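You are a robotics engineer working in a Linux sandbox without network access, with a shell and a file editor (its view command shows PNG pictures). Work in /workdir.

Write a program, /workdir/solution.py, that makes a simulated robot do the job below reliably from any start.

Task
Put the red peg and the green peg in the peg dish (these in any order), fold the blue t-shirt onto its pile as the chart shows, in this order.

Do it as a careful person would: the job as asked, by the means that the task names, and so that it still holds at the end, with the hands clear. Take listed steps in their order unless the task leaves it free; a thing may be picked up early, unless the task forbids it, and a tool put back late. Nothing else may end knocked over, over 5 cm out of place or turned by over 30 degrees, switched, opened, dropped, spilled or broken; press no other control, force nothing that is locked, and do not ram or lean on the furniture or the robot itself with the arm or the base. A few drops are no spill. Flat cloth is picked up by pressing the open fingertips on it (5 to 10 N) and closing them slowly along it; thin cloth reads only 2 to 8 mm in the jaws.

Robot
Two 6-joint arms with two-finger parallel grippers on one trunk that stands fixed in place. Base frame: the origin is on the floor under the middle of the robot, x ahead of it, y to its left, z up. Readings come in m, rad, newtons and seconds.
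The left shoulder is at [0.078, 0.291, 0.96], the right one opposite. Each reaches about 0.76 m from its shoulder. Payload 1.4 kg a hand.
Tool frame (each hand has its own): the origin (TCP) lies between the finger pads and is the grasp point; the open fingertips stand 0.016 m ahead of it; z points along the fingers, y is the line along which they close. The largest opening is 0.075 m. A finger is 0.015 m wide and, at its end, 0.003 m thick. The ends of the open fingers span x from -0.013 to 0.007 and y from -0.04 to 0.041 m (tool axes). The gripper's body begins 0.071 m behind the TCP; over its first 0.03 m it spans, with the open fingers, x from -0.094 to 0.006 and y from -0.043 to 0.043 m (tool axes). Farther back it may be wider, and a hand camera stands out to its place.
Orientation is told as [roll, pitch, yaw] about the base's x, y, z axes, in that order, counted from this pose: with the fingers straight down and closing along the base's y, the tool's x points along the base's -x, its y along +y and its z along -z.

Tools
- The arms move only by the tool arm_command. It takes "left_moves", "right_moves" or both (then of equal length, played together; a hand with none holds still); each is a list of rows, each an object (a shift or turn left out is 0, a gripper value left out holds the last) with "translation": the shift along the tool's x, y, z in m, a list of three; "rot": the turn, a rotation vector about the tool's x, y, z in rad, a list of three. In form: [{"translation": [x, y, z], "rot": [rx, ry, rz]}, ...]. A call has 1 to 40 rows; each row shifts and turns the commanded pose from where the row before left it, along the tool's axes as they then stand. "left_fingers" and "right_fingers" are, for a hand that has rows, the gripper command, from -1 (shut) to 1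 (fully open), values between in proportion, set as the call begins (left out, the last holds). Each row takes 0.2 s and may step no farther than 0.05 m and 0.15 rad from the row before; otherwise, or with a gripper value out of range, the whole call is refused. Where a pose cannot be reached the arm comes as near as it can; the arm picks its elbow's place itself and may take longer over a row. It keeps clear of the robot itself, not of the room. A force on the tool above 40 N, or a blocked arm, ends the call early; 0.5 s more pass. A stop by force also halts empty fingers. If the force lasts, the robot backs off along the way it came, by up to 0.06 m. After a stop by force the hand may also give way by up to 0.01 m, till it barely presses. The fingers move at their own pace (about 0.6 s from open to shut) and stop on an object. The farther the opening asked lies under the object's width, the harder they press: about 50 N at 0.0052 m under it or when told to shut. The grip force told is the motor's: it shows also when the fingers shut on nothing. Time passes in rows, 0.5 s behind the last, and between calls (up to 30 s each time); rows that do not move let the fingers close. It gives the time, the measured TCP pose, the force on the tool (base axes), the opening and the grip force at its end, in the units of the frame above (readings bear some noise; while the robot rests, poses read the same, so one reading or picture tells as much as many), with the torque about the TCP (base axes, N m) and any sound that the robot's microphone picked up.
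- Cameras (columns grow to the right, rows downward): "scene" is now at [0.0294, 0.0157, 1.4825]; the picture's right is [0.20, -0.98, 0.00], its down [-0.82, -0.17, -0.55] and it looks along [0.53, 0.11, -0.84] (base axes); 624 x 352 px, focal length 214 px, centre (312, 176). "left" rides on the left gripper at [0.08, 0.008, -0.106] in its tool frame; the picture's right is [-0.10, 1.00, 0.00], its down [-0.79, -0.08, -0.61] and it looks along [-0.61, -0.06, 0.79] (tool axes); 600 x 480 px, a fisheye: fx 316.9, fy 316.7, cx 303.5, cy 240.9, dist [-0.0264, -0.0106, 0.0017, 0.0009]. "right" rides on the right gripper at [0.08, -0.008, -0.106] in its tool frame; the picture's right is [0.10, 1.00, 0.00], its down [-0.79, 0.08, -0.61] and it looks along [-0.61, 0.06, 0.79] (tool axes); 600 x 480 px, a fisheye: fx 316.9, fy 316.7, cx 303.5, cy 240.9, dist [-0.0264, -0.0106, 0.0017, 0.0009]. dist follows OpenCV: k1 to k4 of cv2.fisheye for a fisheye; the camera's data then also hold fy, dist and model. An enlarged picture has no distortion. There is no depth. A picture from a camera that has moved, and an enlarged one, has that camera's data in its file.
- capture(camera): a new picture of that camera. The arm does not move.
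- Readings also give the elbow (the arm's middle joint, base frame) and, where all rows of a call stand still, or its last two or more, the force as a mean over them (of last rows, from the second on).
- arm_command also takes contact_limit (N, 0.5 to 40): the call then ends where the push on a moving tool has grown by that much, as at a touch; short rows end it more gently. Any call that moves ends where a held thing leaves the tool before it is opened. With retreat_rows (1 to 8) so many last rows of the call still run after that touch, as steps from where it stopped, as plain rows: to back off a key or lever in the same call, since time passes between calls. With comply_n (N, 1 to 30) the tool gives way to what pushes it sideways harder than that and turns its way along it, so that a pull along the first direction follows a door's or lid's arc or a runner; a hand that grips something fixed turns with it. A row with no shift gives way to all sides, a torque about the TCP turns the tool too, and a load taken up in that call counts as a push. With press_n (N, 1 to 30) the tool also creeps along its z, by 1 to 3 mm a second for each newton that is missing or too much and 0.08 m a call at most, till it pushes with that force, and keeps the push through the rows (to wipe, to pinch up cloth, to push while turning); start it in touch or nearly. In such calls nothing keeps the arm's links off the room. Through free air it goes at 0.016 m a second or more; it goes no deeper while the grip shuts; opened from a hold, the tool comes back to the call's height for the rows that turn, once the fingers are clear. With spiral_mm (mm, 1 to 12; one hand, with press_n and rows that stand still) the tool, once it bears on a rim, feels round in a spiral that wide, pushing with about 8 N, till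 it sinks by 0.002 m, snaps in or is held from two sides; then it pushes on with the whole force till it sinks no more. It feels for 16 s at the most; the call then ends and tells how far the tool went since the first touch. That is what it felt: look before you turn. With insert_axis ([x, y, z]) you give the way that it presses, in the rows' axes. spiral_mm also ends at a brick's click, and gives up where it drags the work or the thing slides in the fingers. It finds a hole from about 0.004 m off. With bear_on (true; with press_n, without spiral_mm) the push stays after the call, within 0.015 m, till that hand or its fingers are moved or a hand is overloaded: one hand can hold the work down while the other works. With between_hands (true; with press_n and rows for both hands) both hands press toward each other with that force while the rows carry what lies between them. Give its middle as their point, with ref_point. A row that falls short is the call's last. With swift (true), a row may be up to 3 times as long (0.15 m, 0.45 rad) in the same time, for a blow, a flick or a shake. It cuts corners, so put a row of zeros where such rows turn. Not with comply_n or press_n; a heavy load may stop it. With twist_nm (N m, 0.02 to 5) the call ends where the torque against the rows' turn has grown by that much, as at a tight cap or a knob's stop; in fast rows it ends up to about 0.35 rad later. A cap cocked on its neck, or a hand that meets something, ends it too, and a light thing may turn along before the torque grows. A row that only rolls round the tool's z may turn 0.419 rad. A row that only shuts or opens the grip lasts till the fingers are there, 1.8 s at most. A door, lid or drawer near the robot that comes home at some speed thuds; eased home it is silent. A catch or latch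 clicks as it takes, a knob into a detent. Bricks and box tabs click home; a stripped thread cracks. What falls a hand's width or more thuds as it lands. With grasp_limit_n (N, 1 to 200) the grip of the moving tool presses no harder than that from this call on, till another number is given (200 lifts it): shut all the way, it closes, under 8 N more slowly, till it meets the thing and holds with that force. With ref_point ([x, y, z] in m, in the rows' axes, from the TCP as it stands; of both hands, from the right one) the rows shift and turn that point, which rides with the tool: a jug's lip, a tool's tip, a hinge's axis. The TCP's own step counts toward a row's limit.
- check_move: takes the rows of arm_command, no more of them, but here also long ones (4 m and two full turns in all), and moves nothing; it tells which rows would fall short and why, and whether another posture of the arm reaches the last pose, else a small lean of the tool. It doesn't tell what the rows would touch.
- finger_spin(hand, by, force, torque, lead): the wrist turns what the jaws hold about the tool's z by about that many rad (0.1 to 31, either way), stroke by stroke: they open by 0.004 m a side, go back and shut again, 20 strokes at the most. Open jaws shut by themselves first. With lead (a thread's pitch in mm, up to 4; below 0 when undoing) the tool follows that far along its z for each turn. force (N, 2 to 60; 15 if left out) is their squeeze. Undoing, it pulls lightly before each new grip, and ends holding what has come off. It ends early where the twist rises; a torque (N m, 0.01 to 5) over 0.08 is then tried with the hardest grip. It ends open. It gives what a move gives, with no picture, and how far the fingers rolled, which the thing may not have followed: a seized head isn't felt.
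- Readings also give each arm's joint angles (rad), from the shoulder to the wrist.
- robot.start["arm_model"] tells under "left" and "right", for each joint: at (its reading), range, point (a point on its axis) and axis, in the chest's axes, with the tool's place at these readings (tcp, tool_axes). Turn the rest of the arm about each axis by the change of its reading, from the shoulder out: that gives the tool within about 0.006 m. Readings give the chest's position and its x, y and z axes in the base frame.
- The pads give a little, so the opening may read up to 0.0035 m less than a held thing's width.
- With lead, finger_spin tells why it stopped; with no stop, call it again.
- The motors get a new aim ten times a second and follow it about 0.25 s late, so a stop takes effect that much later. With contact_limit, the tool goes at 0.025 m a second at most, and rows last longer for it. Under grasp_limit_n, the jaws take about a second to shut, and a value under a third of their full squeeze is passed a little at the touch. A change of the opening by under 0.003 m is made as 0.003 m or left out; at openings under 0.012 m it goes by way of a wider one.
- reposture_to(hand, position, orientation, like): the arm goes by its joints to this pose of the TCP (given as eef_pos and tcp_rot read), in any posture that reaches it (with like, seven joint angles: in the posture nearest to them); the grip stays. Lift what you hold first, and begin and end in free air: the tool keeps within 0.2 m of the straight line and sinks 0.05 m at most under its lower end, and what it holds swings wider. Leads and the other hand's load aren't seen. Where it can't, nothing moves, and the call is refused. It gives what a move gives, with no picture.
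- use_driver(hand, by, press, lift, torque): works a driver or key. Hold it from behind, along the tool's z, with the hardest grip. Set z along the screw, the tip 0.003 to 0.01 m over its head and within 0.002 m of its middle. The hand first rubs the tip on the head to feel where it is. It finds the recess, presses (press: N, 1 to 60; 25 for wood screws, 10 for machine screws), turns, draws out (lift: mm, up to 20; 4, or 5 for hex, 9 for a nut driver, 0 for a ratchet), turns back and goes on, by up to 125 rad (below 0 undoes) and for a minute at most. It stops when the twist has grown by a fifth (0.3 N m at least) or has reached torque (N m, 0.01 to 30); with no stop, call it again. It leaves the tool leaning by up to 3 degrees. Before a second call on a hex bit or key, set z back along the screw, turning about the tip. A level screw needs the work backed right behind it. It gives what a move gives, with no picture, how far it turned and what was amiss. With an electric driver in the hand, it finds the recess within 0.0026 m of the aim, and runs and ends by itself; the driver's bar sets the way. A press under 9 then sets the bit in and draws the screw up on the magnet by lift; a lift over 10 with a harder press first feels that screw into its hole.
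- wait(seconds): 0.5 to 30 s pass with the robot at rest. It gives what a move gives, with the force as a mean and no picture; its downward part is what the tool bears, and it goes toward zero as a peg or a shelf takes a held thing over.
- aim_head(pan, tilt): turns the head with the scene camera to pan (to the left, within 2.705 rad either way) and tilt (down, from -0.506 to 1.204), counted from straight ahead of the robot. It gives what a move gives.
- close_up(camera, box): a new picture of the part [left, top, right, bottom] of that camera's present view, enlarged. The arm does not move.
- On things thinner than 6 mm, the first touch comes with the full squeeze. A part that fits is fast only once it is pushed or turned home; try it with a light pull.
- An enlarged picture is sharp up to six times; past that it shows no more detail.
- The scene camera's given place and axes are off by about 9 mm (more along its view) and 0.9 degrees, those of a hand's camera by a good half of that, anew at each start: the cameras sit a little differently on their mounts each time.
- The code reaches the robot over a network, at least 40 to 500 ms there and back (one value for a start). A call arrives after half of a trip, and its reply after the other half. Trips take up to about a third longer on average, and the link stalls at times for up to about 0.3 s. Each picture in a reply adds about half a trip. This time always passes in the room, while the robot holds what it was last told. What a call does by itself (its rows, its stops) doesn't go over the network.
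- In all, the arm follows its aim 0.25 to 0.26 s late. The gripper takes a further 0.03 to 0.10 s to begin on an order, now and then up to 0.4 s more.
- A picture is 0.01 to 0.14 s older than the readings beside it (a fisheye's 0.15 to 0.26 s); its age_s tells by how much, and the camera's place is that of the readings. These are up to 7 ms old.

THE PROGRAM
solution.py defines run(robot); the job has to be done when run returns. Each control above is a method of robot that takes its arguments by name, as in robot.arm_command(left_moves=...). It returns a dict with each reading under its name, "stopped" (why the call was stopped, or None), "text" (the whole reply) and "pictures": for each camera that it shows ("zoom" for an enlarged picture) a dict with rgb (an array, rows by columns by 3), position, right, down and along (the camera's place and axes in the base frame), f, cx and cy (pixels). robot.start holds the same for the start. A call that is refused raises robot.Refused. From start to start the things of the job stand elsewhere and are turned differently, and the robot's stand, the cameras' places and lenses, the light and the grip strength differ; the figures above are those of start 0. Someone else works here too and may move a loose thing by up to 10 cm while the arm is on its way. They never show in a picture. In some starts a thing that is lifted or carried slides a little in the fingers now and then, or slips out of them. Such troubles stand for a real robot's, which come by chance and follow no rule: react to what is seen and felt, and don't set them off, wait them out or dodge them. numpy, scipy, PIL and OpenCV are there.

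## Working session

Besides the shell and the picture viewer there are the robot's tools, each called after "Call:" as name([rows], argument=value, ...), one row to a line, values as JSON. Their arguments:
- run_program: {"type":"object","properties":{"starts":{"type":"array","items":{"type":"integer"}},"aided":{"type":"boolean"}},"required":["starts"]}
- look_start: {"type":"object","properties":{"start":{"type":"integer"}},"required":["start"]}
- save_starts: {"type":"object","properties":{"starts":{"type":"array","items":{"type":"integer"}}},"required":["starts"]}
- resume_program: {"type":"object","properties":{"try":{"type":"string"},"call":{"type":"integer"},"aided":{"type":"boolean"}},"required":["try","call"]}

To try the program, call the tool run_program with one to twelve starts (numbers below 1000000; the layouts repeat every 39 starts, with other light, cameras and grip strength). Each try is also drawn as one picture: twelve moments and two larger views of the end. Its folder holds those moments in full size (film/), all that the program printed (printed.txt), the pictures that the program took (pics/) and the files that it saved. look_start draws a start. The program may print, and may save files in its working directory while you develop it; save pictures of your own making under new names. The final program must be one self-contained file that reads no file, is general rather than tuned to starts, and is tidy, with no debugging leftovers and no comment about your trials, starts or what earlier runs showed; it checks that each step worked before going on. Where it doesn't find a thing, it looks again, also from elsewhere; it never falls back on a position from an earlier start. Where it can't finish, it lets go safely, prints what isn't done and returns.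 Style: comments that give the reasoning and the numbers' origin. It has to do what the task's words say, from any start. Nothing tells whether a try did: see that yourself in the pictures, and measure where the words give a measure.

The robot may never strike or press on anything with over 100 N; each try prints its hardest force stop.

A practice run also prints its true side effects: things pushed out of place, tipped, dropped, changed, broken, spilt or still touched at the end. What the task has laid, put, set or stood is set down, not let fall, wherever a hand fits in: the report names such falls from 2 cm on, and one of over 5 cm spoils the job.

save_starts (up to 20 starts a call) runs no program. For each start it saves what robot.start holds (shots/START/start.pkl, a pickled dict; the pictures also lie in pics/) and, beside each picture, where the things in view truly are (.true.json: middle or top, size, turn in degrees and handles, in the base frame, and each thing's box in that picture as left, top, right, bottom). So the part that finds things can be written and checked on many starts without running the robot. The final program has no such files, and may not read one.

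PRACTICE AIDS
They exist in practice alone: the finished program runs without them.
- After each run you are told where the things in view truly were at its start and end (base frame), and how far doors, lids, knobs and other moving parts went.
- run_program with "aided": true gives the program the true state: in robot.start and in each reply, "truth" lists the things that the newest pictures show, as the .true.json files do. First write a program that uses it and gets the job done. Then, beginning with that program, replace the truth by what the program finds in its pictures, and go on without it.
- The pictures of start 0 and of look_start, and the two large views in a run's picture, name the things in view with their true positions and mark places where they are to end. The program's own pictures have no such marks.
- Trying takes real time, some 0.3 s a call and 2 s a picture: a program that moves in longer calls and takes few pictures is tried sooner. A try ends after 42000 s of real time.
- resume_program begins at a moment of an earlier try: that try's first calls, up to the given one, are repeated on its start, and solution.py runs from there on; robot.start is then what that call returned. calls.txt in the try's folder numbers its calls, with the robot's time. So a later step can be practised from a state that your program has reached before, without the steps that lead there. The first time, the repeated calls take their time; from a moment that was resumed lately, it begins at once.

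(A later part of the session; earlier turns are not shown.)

View /workdir/view/a.png

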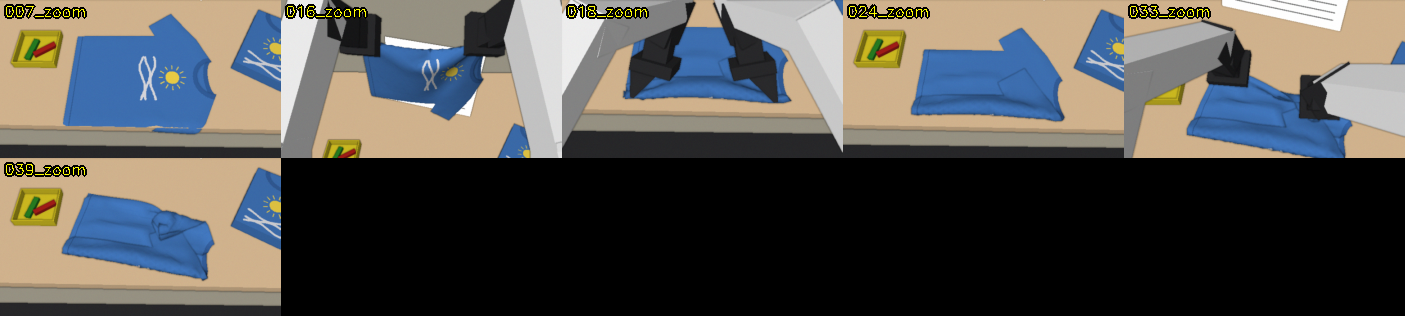

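```bash
cd /workdir && ls && wc -l p/*.py e.py tools/*.py sim/*.py && cat e.py && cat p/h_fold.py
```

```text
build.sh
e.py
e1.py
e2.py
emu.sh
p
pics
rep.sh
runs
shots
sim
solution.py
src
start0
tools
view
    49 p/a_head.py
    82 p/b_kin.py
   169 p/c_plan.py
   187 p/d_see.py
   179 p/e_arms.py
   135 p/f_pegs.py
   135 p/g_cloth.py
   347 p/h_fold.py
    13 e.py
    32 tools/coll.py
    46 tools/dev.py
    26 tools/fake.py
    17 tools/held.py
     8 tools/load.py
    20 tools/mklay.py
    16 tools/prog.py
    17 tools/sheet.py
    22 tools/stiff.py
    12 sim/cal.py
    97 sim/cloth.py
    55 sim/draw.py
   171 sim/emu.py
   185 sim/jit.py
    69 sim/lab.py
     8 sim/mkheap.py
    15 sim/t1.py
    11 sim/t10.py
    15 sim/t2.py
    13 sim/t3.py
    17 sim/t4.py
    12 sim/t5.py
    11 sim/t6.py
    11 sim/t7.py
    13 sim/t8.py
    13 sim/t9.py
  2228 total
ROUNDS, GO_ON, PEEK, CAP = 1, True, True, 120
HEM_INSET, LOOP, FLAP_LEAN, LAY_LEAN = 0.017, (0.04, 0.015), 0.3, 0.4
SHOULDER_IN, SHOULDER_DOWN, SHOULDER_OPENING, NECK_END, HALF_LEAN = 0.018, 0.018, 0.045, 0.015, 0.6
SIDE_INSET, SIDE_SHORT, SIDE_OPENING, TOW_HIGH, SIDE_LEAN, SIDE_FORCE = 0.017, 0.01, 0.046, 0.04, 0.18, 8.0
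HEM_AT, COLLAR = (0.52, -0.02), 0.0
KNOWN = RIGHT
def main(robot):
    if "EMU" in globals():
        for k, p in enumerate(EMU.pegs): p[0][:2] = np.array(EMU.L['dish'][:2]) + [0, 0.04 * k - 0.02]
    body = resumed(robot); table = Table(body)
    if "EMU" in globals():
        st = Stage(table); EMU.cl.place(st.at(0.01), bearing(SIDE[KNOWN] * st.along), False); EMU.cl.settle(0.2)
    fold_shirt(body, table); note('ALL DONE')
# ---------------------------------------------------------------- spreading and folding the shirt
# The shirt is worked on lying sideways: "out" runs across it, away from the robot, "along" to the left.
HALF_BODY, SHIRT_LENGTH, HALF_SPAN = 0.15, 0.43, 0.245
FOLDED_WIDTH, FOLDED_LENGTH = 0.186, 0.222     # between the chart's size and that of the pile
HEM_HOLD, SLEEVE_HOLD = 0.127, 0.17            # how far from the middle line the fingertips hold a side


class Stage:
    """The place on the table where the shirt is spread: within both hands' reach, and clear of things."""

    def __init__(self, table):
        x, y, turn = (a.ravel() for a in np.meshgrid(
            np.arange(0.25, 0.6, 0.01), np.arange(-0.36, 0.36, 0.015), np.arange(-1.0, 0.55, 0.1)))
        middle, out = np.stack([x, y], -1)[:, None], heading(turn)[:, None]

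        def spots(outs, alongs):
            outs, alongs = (a.reshape(-1, 1) for a in np.meshgrid(outs, alongs))
            return middle + outs * out + alongs * across(out)

        def excess(values):
            return np.maximum(values, 0).max(1)

        covered = spots([-0.1, 0, 0.1, 0.2, 0.28], np.linspace(-0.23, 0.23, 5))
        cost = (3 * excess(0.025 - sample(distance_to(table.pile | table.chart), covered))
                + 3 * excess(0.01 - sample(table.depth, covered))
                + 2 * excess(0.02 - sample(distance_to(table.dish), covered))
                + 2 * excess(0.27 - spots([-0.11], [-0.18, 0.18])[..., 0]) + 0.02 * turn ** 2)
        for hand in BOTH:
            corners = np.hstack([spots([0.137], [0.197 * SIDE[hand]]), spots([0.18], [0.14 * SIDE[hand]])])
            beyond = excess(length(corners - WAIST[hand, :2]) - 0.48)
            cost += 6 * beyond ** 2
        best = np.argmin(cost)
        self.middle, self.out, self.along = middle[best, 0], out[best, 0], across(out[best, 0])
        note('stage', self.middle, turn[best], 'cost', cost[best])  #dev

    def at(self, out, along=0.0):
        return self.middle + out * self.out + along * self.along


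def find_shirt(body, table, near, height=0.003):
    """An enlarged picture round a point, and the map of the shirt that lies there."""
    view = body.scene(near + np.array([[-0.22, -0.36], [0.3, 0.36], [-0.22, 0.36], [0.3, -0.36]]))
    found = parts(cloth_map(view, TABLE + height) & ~grown(table.pile, 0.012), 0.004)
    if not found:
        raise Slip('the shirt is not where it was laid')
    return view, min(found, key=lambda part: length(MAP_POINTS[part] - near).min())


def trail(body, table, stage, hand):
    """Hang the shirt from one hand and draw its lowest end out on the table. Returns its length."""
    side, start = SIDE[hand], body.pose(hand)[0]
    carry(body, {hand: [at_height(start, max(start[2], TABLE + 0.2)),
                        at_height(stage.at(0.04, -0.08 * side), TABLE + LONGEST + 0.03)]}, speed=0.45)
    hung = hanging_length(body, table, body.tip(hand))
    carry(body, {hand: [at_height(stage.at(0.04, -0.05 * side), TABLE + hung),
                        at_height(stage.at(0.0, 0.33 * side), TABLE + max(hung - 0.27, 0.1))]})
    return hung


def take_a_side(body, table, stage):
    """From any heap, get a hem corner into one hand and the sleeve of that side into the other.

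    The lowest end of a hanging shirt is a corner, and the lowest end under a corner is the one
    across from it. Under that diagonal hangs the other sleeve, nearer to the hem corner's hand.
    Returns the hand that has the sleeve.
    """
    table.survey()
    cloth = find_shirt(body, table, MAP_POINTS[table.shirt].mean(0))[1]
    border, centre = outline(grown(grown(cloth, -0.008), 0.008)), MAP_POINTS[cloth].mean(0)
    reach = length(border[:, None] - WAIST[:, :2])
    best = np.argmax(length(border - centre) - 2 * np.maximum(reach.min(1) - 0.53, 0)
                     - 2 * np.maximum(0.03 - sample(table.depth, border), 0))
    hand = int(np.argmin(reach[best]))
    pinch(body, cloth, {hand: (within(cloth, border[best]), bearing(border[best] - centre), np.pi / 2)})
    for last in (False, False, True):
        hung = trail(body, table, stage, hand)
        cloth = find_shirt(body, table, stage.middle)[1]
        tip = farthest(cloth, -SIDE[hand] * stage.along)
        pinch(body, cloth, {1 - hand: (within(cloth, tip), bearing(stage.out), 1.2)})
        if hung > 0.46 or last:
            break
        let_go(body, [hand])
        body.park([hand])
        hand = 1 - hand
    spread = hang_out(body, stage.at(0.2), stage.along, TABLE + 0.34, LONGEST)
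    hung = hanging_length(body, table, (body.tip(LEFT) + body.tip(RIGHT)) / 2)
    stops = [holding(stage.at(out), stage.along, spread, TABLE + height)
             for out, height in ((0.18, hung), (-0.08, 0.08))]
    carry(body, {hand: [stop[hand] for stop in stops] for hand in BOTH})
    tip = farthest(find_shirt(body, table, stage.middle)[1], stage.out)
    hand = int(np.argmax([length(body.tip(hand)[:2] - tip) for hand in BOTH]))
    carry(body, {hand: [at_height(stage.at(-0.05, 0.16 * SIDE[hand]), TABLE + 0.05)]})
    body.fingers([hand], PINCH_OPENING)
    body.park([hand])
    cloth = find_shirt(body, table, stage.middle)[1]
    tip = farthest(cloth & (length(MAP_POINTS - tip) < 0.13), unit(stage.out + 0.6 * SIDE[hand] * stage.along))
    pinch(body, cloth, {hand: (within(cloth, tip), bearing(stage.out), np.pi / 2)})
    return hand


def lay_out(body, stage, holds, widest, shift):
    """Lift the shirt by one side and lay it down toward the robot; the face to the robot goes down.

    holds tells how far from the shirt's middle line each hand has it. What hangs over beyond
    the hands comes to lie on top.
    """
    spread = hang_out(body, stage.at(0.26), stage.along, TABLE + 0.3 + max(holds), widest)
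    look(body, 'hung')  #dev
    tracks, turns = {}, {}
    for hand in BOTH:
        # The way falls by less than 45 degrees, so that the cloth is drawn out flat.
        way = [(0.26, 0.275 + holds[hand]), (0.23, 0.225 + holds[hand]), (-0.095, max(holds[hand] - 0.08, 0.018)), (-0.105, 0.01)]
        tracks[hand] = [at_height(stage.at(out, SIDE[hand] * spread / 2 + shift), TABLE + TIP + height) for out, height in way]
        turns[hand] = leaned(body.pinched[hand], -stage.out, LAY_LEAN)
    carry(body, tracks, turns, speed=0.3)
    look(body, 'down')  #dev
    let_go(body, BOTH, 0.025)
    body.park()


def fold_line(cloth, out, sleeve_hand):
    """Picks at both ends of the line on which the far side is to be folded, or None if it is not smooth."""
    seam, out, straight = straight_side(cloth, out)
    up = SIDE[sleeve_hand] * across(out)
    line = seam - (HALF_BODY - FOLDED_WIDTH / 2) * out + np.arange(-0.4, 0.4, CELL)[:, None] * up
    line = line[sample(cloth.astype(float), line) > 0.5]
    note('fold line', len(line) * CELL, 'seam', straight)  #dev
    if straight < 0.12 or abs(len(line) * CELL - 0.41) > 0.035:
        return None
    return {1 - sleeve_hand: (line[0] + 0.018 * up, bearing(out), 0.4), sleeve_hand: (line[-1] - 0.022 * up, bearing(out), 0.4)}


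def far_corners(cloth, out, sleeve_hand):
    """Picks for the far hem corner and the top of the far sleeve, or None if they do not show."""
    up = SIDE[sleeve_hand] * across(out)
    hem = within(cloth, farthest(cloth, unit(out - 0.8 * up)) + 0.015 * up, 0.0)
    sleeve = within(cloth, farthest(cloth, unit(out + 0.4 * up)) - 0.03 * out + 0.02 * up, 0.012)
    note('corners apart', length(hem - sleeve), 'area', area(cloth))  #dev
    if not (area(cloth) > 0.06 and 0.24 < length(hem - sleeve) < 0.42):
        return None
    return {1 - sleeve_hand: (within(cloth, hem + 0.01 * up, 0.0), bearing(up), 0.7), sleeve_hand: (sleeve, bearing(out), np.pi / 2)}


class Spread:
    """The shirt as it lies with its near side folded in, measured from that fold and the hem."""

    def __init__(self, cloth, stage, sleeve_hand):
        fold, near, straight = straight_side(cloth, -stage.out)
        self.cloth, self.out, self.sleeve_hand = cloth, -near, sleeve_hand
        self.up = SIDE[sleeve_hand] * across(self.out)
        hem, down, _ = straight_side(cloth, -self.up)
        self.origin = fold + ((hem - fold) @ self.up) * self.up
        out, up = ((MAP_POINTS[cloth] - self.origin) @ axis for axis in (self.out, self.up))
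        widths = [out[np.abs(up - place) < CELL].max(initial=0) for place in (0.03, 0.2)]
        self.neat = (abs(up.max() - SHIRT_LENGTH) < 0.04 and out.max() - widths[1] > 0.03
                     and all(abs(width - HALF_BODY - FOLDED_WIDTH / 2) < 0.035 for width in widths))
        note('spread: area', area(cloth), 'length', up.max(), 'span', out.max(), 'widths', np.array(widths), 'straight', straight, 'neat', self.neat, 'hem skew', np.degrees(np.arcsin(down @ self.out)))  #dev


def fold_far_side(body, shirt):
    corner = farthest(shirt.cloth, unit(shirt.out - shirt.up))
    tip = farthest(shirt.cloth, shirt.out)
    picks = {1 - shirt.sleeve_hand: (corner + 0.022 * shirt.up - HEM_INSET * shirt.out, bearing(shirt.out), 0.4),
             shirt.sleeve_hand: (within(shirt.cloth, tip, 0.02), bearing(shirt.up), 1.0)}
    tracks, turns = {}, {}
    for hand, point in pinch(body, shirt.cloth, picks).items():
        way = 2 * ((point - shirt.origin) @ shirt.out - FOLDED_WIDTH) - LOOP[int(hand == shirt.sleeve_hand)]
        note('far way', hand, way)  #dev
        start, rise = body.tip(hand)[:2], np.clip(0.35 * way, 0.04, 0.1)
        turns[hand] = leaned(body.pinched[hand], -shirt.out, FLAP_LEAN)
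        tracks[hand] = [at_height(start - share * way * shirt.out, TABLE + 0.005 + low * 0.012 + high * rise) - TIP * turns[hand][:, 2]
                        for share, low, high in ((0.04, 0, 0.5), (0.16, 0, 0.9), (0.4, 0, 1), (0.7, 0.3, 0.95), (0.92, 0.7, 0.5), (1, 1, 0))]
    carry(body, tracks, turns, speed=0.2, twist=0.03)
    look(body, 'down')  #dev
    let_go(body, BOTH)
    body.park()


def fold_in_half(body, cloth, up, hem, collar):
    """Hang the strip up by its shoulders, lay it down from the hem on, and half way turn back.

    That leaves the collar on top, over the hem at the given point and pointing the given way.
    """
    middle, up, wide, long = box_of(cloth, up)
    note('strip', wide, long, np.array([np.ptp((MAP_POINTS[cloth] - middle)[np.abs((MAP_POINTS[cloth] - middle) @ up - a) < CELL] @ across(up)) for a in (-0.18, -0.09, 0, 0.09, 0.17)]))  #dev
    turn, points, picks = wrap(bearing(-collar) - bearing(up)), MAP_POINTS[cloth] - middle, {}
    for hand in BOTH:
        aside = -SIDE[hand] * (wide / 2 - SHOULDER_IN)
        top = np.max(points[np.abs(points @ across(up) - aside) < CELL] @ up)
        picks[hand] = (middle + aside * across(up) + (top - SHOULDER_DOWN) * up, bearing(up) - SIDE[hand] * 0.3, 0.6)
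    points = pinch(body, cloth, picks, SHOULDER_OPENING, spin=SIDE * turn)
    hung = np.mean([(point - middle) @ up for point in points.values()]) + long / 2 - 0.015
    starts = np.array([body.tip(hand)[:2] for hand in BOTH])
    spread, first = length(starts[LEFT] - starts[RIGHT]) + 0.005, starts.mean(0)
    note('shoulders', spread, 'hung', hung)  #dev

    def lead(way, speed):
        """Rows of middle, height of the fingertips, share of the turn, and trailing lean."""
        knots = np.linspace(0, len(way), 4 * len(way) + 1)[1:]
        x, y, height, share, lean = (np.interp(knots, np.arange(len(way) + 1), a) for a in np.transpose([lead.last, *way]))
        lead.last, tracks, turns = way[-1], {}, {}
        for hand in BOTH:
            turns[hand] = np.array([leaned(turned(body.pinched[hand], k * turn), collar, a) for k, a in zip(share, lean)])
            spot = np.stack([x, y], -1) - SIDE[hand] * spread / 2 * across(heading(bearing(up) + share * turn))
            tracks[hand] = at_height(spot + np.outer(share, np.median(body.offsets[hand], 0)), TABLE + height) - TIP * turns[hand][..., 2]
        body.lead(tracks, 0.02, turns, speed=speed)
        check_hold(body, BOTH)

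    lead.last = (*first, 0.005, 0, 0)
    lead([(*first - 0.02 * up, 0.09, 0, 0), (*first - 0.14 * up, 0.26, 0.1, 0), (*first - 0.25 * up, hung + 0.02, 0.4, 0),
          (*hem + 0.04 * collar, hung + 0.03, 1, 0)], 0.24)
    look(body, 'strip hung'); peek(body, BOTH)  #dev
    half = hung / 2 + 0.01
    lead([(*hem + 0.02 * collar, hung - 0.01, 1, 0), (*hem - (half + 0.03) * collar, hung - half + 0.01, 1, 0)], 0.2)
    look(body, 'half down'); peek(body, BOTH)  #dev
    lead([(*hem - 0.12 * collar, 0.13, 1, 0.3 * HALF_LEAN), (*hem - 0.045 * collar, 0.07, 1, 0.8 * HALF_LEAN), (*hem - NECK_END * collar, 0.03, 1, HALF_LEAN)], 0.2)
    look(body, 'down'); peek(body, BOTH)  #dev
    body.fingers(BOTH, 0.025)
    body.lead({hand: [body.pose(hand)[0] + at_height(0.03 * collar, 0.02), body.pose(hand)[0] + at_height(0.04 * collar, 0.06)] for hand in BOTH}, 0.02)
    peek(body, BOTH)  #dev
    body.park()


def find_print(view, z, region):
    """Where the sun of a face-up shirt is, and the direction from the waves under it to the collar."""
    yellow, blue, light = view.on_level(z, view.sun, view.blue, view.light)
    suns = parts(grown(yellow & region, -0.004), 0.0002)
    if not suns:
        return None
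    sun = MAP_POINTS[suns[0]].mean(0)
    white = ~blue & ~yellow & (light > np.log(110)) & (np.abs(length(MAP_POINTS - sun) - 0.07) < 0.022)
    waves = MAP_POINTS[white & grown(cloth_map(view, z), -0.006)]
    return (sun, unit(sun - waves.mean(0))) if len(waves) > 30 else None


# A folded shirt that is drawn by the middle of a side follows like a trailer with its axle this far behind.
TOW_BAR = 0.15


def tow_path(table, start, start_way, end, end_way):
    """Places and directions of a grip that tows the shirt to the pile, on a cubic curve of its axle."""
    first, last = (a.reshape(-1, 1, 1) for a in np.meshgrid(*[np.geomspace(0.008, 0.4, 12)] * 2))
    t = (0.5 - 0.5 * np.cos(np.linspace(0, np.pi, 160)))[:, None]
    a, d = start - TOW_BAR * start_way, end - TOW_BAR * end_way
    b, c = a + first * start_way, d - last * end_way
    axle = (1 - t) ** 3 * a + 3 * t * (1 - t) * ((1 - t) * b + t * c) + t ** 3 * d
    way = unit((1 - t) ** 2 * (b - a) + 2 * t * (1 - t) * (c - b) + t ** 2 * (d - c))
    grip, middle, turning = axle + TOW_BAR * way, axle + TOW_BAR / 2 * way, length(np.diff(way, axis=1))
    to_pile = sample(distance_to(table.pile), middle)
    faults = np.max([length(grip - WAIST[RIGHT, :2]) - max(0.55, length(end - WAIST[RIGHT, :2])), 0.26 - grip[..., 0],
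                     0.06 - sample(table.depth, middle),
                     0.14 - sample(distance_to(table.dish | table.chart), middle)], 0)
    cost = (np.sum(turning * (1 + 2 * (to_pile[:, 1:] < 0.11)), 1) + 30 * np.maximum(faults, 0).max(1)
            + 100 * np.maximum(faults, 0).mean(1))
    best = np.argmin(cost)
    travel = np.r_[0, np.cumsum(length(np.diff(grip[best], axis=0)))]
    keep = np.searchsorted(travel, np.linspace(0, travel[-1] - 1e-9, int(travel[-1] / 0.03) + 2))
    note('tow cost', cost[best], 'fault', faults[best].max(), 'travel', travel[-1], 'tangents', first[best, 0, 0], last[best, 0, 0])  #dev
    return grip[best, keep], np.unwrap(bearing(way[best]))[keep]


def tow(body, hand, points, angles, heights):
    """Draw the held shirt along, turning the hand with it."""
    axes = np.array([turned(body.pinched[hand], angle - angles[0]) for angle in angles])
    body.lead({hand: at_height(points, heights) - TIP * axes[..., 2]}, 0.03, {hand: axes}, speed=0.15)
    check_hold(body, [hand])


def put_on_pile(body, table, near, up):
    """Draw the folded shirt by its right side up onto the pile."""
    around = grown(table.pile, 0.04)
    view = body.scene(MAP_POINTS[around][::50])
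    sun, collar = find_print(view, PILE_TOP - 0.003, around)
    collar = box_of(cloth_map(view, PILE_TOP - 0.012) & around, collar)[1]
    for _ in range(4):
        cloth = find_shirt(body, table, near, 0.015)[1]
        middle, up, wide, long = box_of(cloth, up)
        note('package', middle, np.degrees(bearing(up)), wide, long, 'fill', area(cloth) / wide / long)  #dev
        start = middle - (wide / 2 - SIDE_INSET) * across(up)
        end = sun + 0.008 * collar - (wide / 2 - SIDE_INSET - SIDE_SHORT) * across(collar)
        points, angles = tow_path(table, start, -across(up), end, -across(collar))
        reach = length(points[:, None] - WAIST[:, :2])
        hand = RIGHT if reach[0, RIGHT] < max(0.54, reach[0, LEFT]) else LEFT
        if hand == LEFT:
            stop = np.argmax((reach[:, LEFT] > 0.56) | (reach[:, RIGHT] < 0.47) | (sample(distance_to(table.pile), points) < 0.06))
            points, angles = points[:stop + 1], angles[:stop + 1]
        spin = SIDE[hand] * (angles[-1] - angles[0] - np.diff(bearing(points[[0, -1]] - WAIST[hand, :2]))[0])
        shift = np.zeros(2)
        if hand == RIGHT:
            # The hand looks at the pile from where it will let go, since its error changes with the posture.
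            pose = grips(body.room, hand, at_height(end, PILE_TOP + 0.08), angles[-1], 0.0, 0.7, -spin)[1][0]
            body.transit({hand: pose}, opening=SIDE_OPENING)
            seen = find_print(body.hand_view(hand), PILE_TOP - 0.003, around)
            shift = seen[0] - sun if seen else np.median(body.offsets[hand], 0)
            note('pile shift', shift, 'sun', sun, np.degrees(bearing(collar)))  #dev
        pinch(body, cloth, {hand: (start, angles[0], 0.2)}, SIDE_OPENING, spin=(spin, spin), lean=SIDE_LEAN, force=SIDE_FORCE)
        note('side reads', body.opening(hand))  #dev
        to_pile = sample(distance_to(table.pile), points)
        heights = np.interp(np.minimum.accumulate(to_pile), [0.01, 0.1], [PILE_TOP + TOW_HIGH, TABLE + 0.03])
        heights[-2:] = np.array([0.028, 0.012]) + (PILE_TOP if hand == RIGHT else TABLE)
        points = points + np.linspace(body.offsets[hand][-1], shift if hand == RIGHT else body.offsets[hand][-1], len(points))
        body.room.blocks.pop('pile')
        split = int(np.argmax(to_pile < 0.0)) if hand == RIGHT else 0  #dev
        if split:  #dev
            tow(body, hand, points[:split], angles[:split], heights[:split]); look(body, 'towing'); body.pinched[hand] = turned(body.pinched[hand], angles[split] - angles[0])  #dev
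        tow(body, hand, points[split:], angles[split:], heights[split:])
        look(body, 'towed'); peek(body, [hand])  #dev
        let_go(body, [hand], SIDE_OPENING)
        body.room.put('pile', table.pile, PILE_TOP + 0.03 * (hand == RIGHT))
        body.park()
        if hand == RIGHT:
            return
        up, near = heading(angles[-1] + np.pi / 2), points[-1]


def fold_shirt(body, table):
    stage, sleeve_hand = Stage(table), None
    sleeve_hand = globals().get('KNOWN')  #dev
    for _ in range(ROUNDS):
        try:
            picks = None
            if sleeve_hand is not None:
                cloth = find_shirt(body, table, stage.middle)[1]
                picks = fold_line(cloth, stage.out, sleeve_hand)
            if picks:
                points = pinch(body, cloth, picks)
                lay_out(body, stage, [FOLDED_WIDTH / 2] * 2, length(points[LEFT] - points[RIGHT]) + 0.01, 0.0)
            else:
                sleeve_hand = take_a_side(body, table, stage)
                continue
            shirt = Spread(find_shirt(body, table, stage.middle, 0.005)[1], stage, sleeve_hand)
            if shirt.neat or GO_ON:
                fold_far_side(body, shirt)
                hem, collar = np.array(HEM_AT), heading(COLLAR)
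                fold_in_half(body, find_shirt(body, table, stage.middle, 0.01)[1], shirt.up, hem, collar)
                put_on_pile(body, table, hem - 0.1 * collar, collar)
                body.scene(MAP_POINTS[grown(table.pile, 0.06)][::50])
                return
        except Slip as slip:
            note('SLIP', slip)  #dev
            held = [hand for hand in BOTH if 0.001 < body.opening(hand) < 0.03 and body.tip(hand)[2] > TABLE + 0.03]
            if held:
                carry(body, {hand: [at_height(stage.at(0.1, 0.08 * SIDE[hand]), max(body.tip(hand)[2], TABLE + 0.1)),
                                    at_height(stage.at(0.0, 0.15 * SIDE[hand]), TABLE + 0.06)] for hand in held})
            let_go(body, BOTH)
            body.park()
    raise Trouble('the shirt is not folded')
```

```bash
cd /workdir && cat p/g_cloth.py
```

```text
# ---------------------------------------------------------------- handling cloth
PINCH_OPENING, PINCH_FORCE = 0.04, 6.0    # the ridge between the jaws is half the opening high
PINCH_TILT = 0.45                         # fingers that lean more slide over the cloth
HOVER = 0.07                              # fingertips pass over any fold at this height
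LONGEST = 0.52                            # the shirt's diagonal: it hangs no lower than this


class Slip(Trouble):
    """The cloth was not caught, or has left the fingers."""


def within(cloth, tip, least=0.022):
    """The point nearest to a tip of the cloth at which both fingertips are on it."""
    inner = MAP_POINTS[grown(cloth, -0.014)]
    gaps = length(inner - tip)
    return inner[np.argmin(np.where(gaps > least, gaps, 1))]


def farthest(cloth, direction):
    """The tip of the cloth that reaches out the most in a direction."""
    border = outline(grown(grown(cloth, -0.006), 0.006))
    reach = border @ direction
    return border[reach > reach.max() - 0.004].mean(0)


def seen_shift(view, cloth, point, guess):
    """How far the cloth round a point lies, in a hand's view, from where a map has it."""
    near = CELL * np.stack(np.mgrid[-32:33, -32:33], -1)
    around = point + guess + CELL * np.stack(np.mgrid[-50:51, -50:51], -1)
    shape = sample(cloth.astype(float), point + near)
    weight = np.exp(-(length(near) / 0.045) ** 2)
    blue = sample(cloth_map(view, TABLE + 0.003).astype(float), around)
    known = view.on_level(TABLE, ~view.hidden, points=around)[0]
    misfit = sum(cv2.matchTemplate(a.astype(np.float32), b.astype(np.float32), cv2.TM_CCORR)
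                 for a, b in ((known * blue, weight * (1 - shape)), (known * (1 - blue), weight * shape)))
    shifts = CELL * np.stack(np.mgrid[-18:19, -18:19], -1)
    misfit = misfit / weight.sum() + 20 * length(shifts) ** 2       # along a straight edge, stay
    note('shift', guess + shifts.reshape(-1, 2)[np.argmin(misfit)], 'misfit', misfit.min())  #dev
    return guess + shifts.reshape(-1, 2)[np.argmin(misfit)]


def pinch(body, cloth, picks, opening=PINCH_OPENING, level=TABLE, spin=(0.0, 0.0), lean=0.0, force=PINCH_FORCE):
    """Pinch the cloth at {hand: (point, direction of the jaws' travel, slack of that)}.

    Returns the points of the map that the hands have truly come to.
    """
    guess = [np.median(offsets, 0) for offsets in body.offsets]
    options = {hand: grips(body.room, hand, at_height(point + guess[hand], level), closing, slack, PINCH_TILT, spin[hand], lean)
               for hand, (point, closing, slack) in picks.items()}
    for hand in set(BOTH) - set(picks):
        options[hand] = (np.zeros(1), body.joints()[hand][None])
    poses = best_pair(options[LEFT], options[RIGHT])[1]
    if poses is None:
        raise Slip('the cloth is out of reach')
    body.transit({hand: shifted(hand, poses[hand], HOVER * UP) for hand in picks}, opening=opening)
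    targets = {}
    for hand, (point, _, _) in picks.items():
        body.offsets[hand].append(seen_shift(body.hand_view(hand), cloth, point, guess[hand]))
        tcp, body.pinched[hand], _ = forward(hand, poses[hand])
        targets[hand] = tcp + at_height(body.offsets[hand][-1] - guess[hand], 0.0)
        note('pinch', hand, point, 'closing', np.degrees(bearing(body.pinched[hand][:, 1])), 'tilt', np.arccos(-body.pinched[hand][2, 2]))  #dev
    body.press(targets, force)
    body.fingers(picks, 0.0)
    peek(body, picks)  #dev
    check_hold(body, picks)
    return {hand: body.tip(hand)[:2] - body.offsets[hand][-1] for hand in picks}


def check_hold(body, hands):
    """Shut jaws read nothing, and one fold of the shirt 0.002 m."""
    if min(body.opening(hand) for hand in hands) < 0.001:
        raise Slip('the cloth is not in the fingers')


def carry(body, tracks, turns=None, speed=0.35, twist=0.012):
    """Lead the held cloth through {hand: points}; the hands tilt as the height requires."""
    steps = len(next(iter(tracks.values())))
    fine = np.linspace(0, steps, 4 * steps + 1)[1:]
    for hand, track in tracks.items():
        knots = np.vstack([body.pose(hand)[0], track])
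        tracks[hand] = np.stack([np.interp(fine, np.arange(steps + 1), a) for a in knots.T], -1)
    body.lead(tracks, twist, turns or {hand: body.pinched[hand] for hand in tracks}, speed=speed)
    check_hold(body, tracks)


def let_go(body, hands, opening=PINCH_OPENING):
    """Open the fingers and draw them out of the ridge."""
    body.fingers(hands, opening)
    body.lead({hand: [body.pose(hand)[0] + 0.05 * UP] for hand in hands})
    peek(body, hands)  #dev


def turned(axes, angle):
    return Rotation.from_rotvec(angle * UP).as_matrix() @ axes


def leaned(axes, way, angle):
    """Tool axes turned so that the wrist moves ahead along a level way, and the fingers trail."""
    return Rotation.from_rotvec(angle * at_height(across(unit(way[:2])), 0.0)).as_matrix() @ axes


def hanging_length(body, table, top):
    """How far the cloth hangs down from a point, as the head sees it."""
    view = body.scene()
    drops = np.arange(0.2, top[2] - TABLE + 0.03, 0.005)
    pixels = view.pixels(top - drops[:, None, None] * UP + np.outer(np.linspace(-0.08, 0.08, 33), view.axes[0]))
    columns, rows = np.moveaxis(np.clip(pixels, 0, np.array(view.blue.shape[::-1]) - 1).astype(int), -1, 0)
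    behind = sample(grown(table.pile, 0.02).astype(float), view.cast(pixels, TABLE)) > 0
    hung = drops[np.any(view.blue[rows, columns] & ~behind, 1)].max(initial=0.2)
    note('hung', hung)  #dev
    return hung


def holding(middle, along, spread, height):
    """Places of the two hands, some way apart along a level line that runs to the left."""
    return {hand: at_height(middle + SIDE[hand] * spread / 2 * along, height) for hand in BOTH}


def hang_out(body, middle, along, height, widest):
    """Lift the shirt by both hands and part them till it is taut. Returns how far apart they are."""
    starts = np.array([body.pose(hand)[0] for hand in BOTH])
    spread = length(starts[LEFT] - starts[RIGHT])
    turn = wrap(bearing(along) - bearing(starts[LEFT] - starts[RIGHT]))
    body.pinched = [turned(axes, turn) for axes in body.pinched]
    goals, lifted = holding(middle, along, spread, height), max(starts[:, 2].max(), TABLE + 0.18)
    carry(body, {hand: [at_height(starts[hand], lifted), goals[hand]] for hand in BOTH}, speed=0.4)
    # Taut cloth holds the soft arms back by nearly half of a step.
    while (spread := length(body.pose(LEFT)[0] - body.pose(RIGHT)[0])) < widest - 0.01:
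        step = min(0.04, widest - spread)
        carry(body, {hand: [goal] for hand, goal in holding(middle, along, spread + step, height).items()})
        gain = length(body.pose(LEFT)[0] - body.pose(RIGHT)[0]) - spread
        note('spread', spread, 'gain', gain, 'of', step)  #dev
        if gain < step - 0.013:
            return spread + gain - 0.015
    return spread
```

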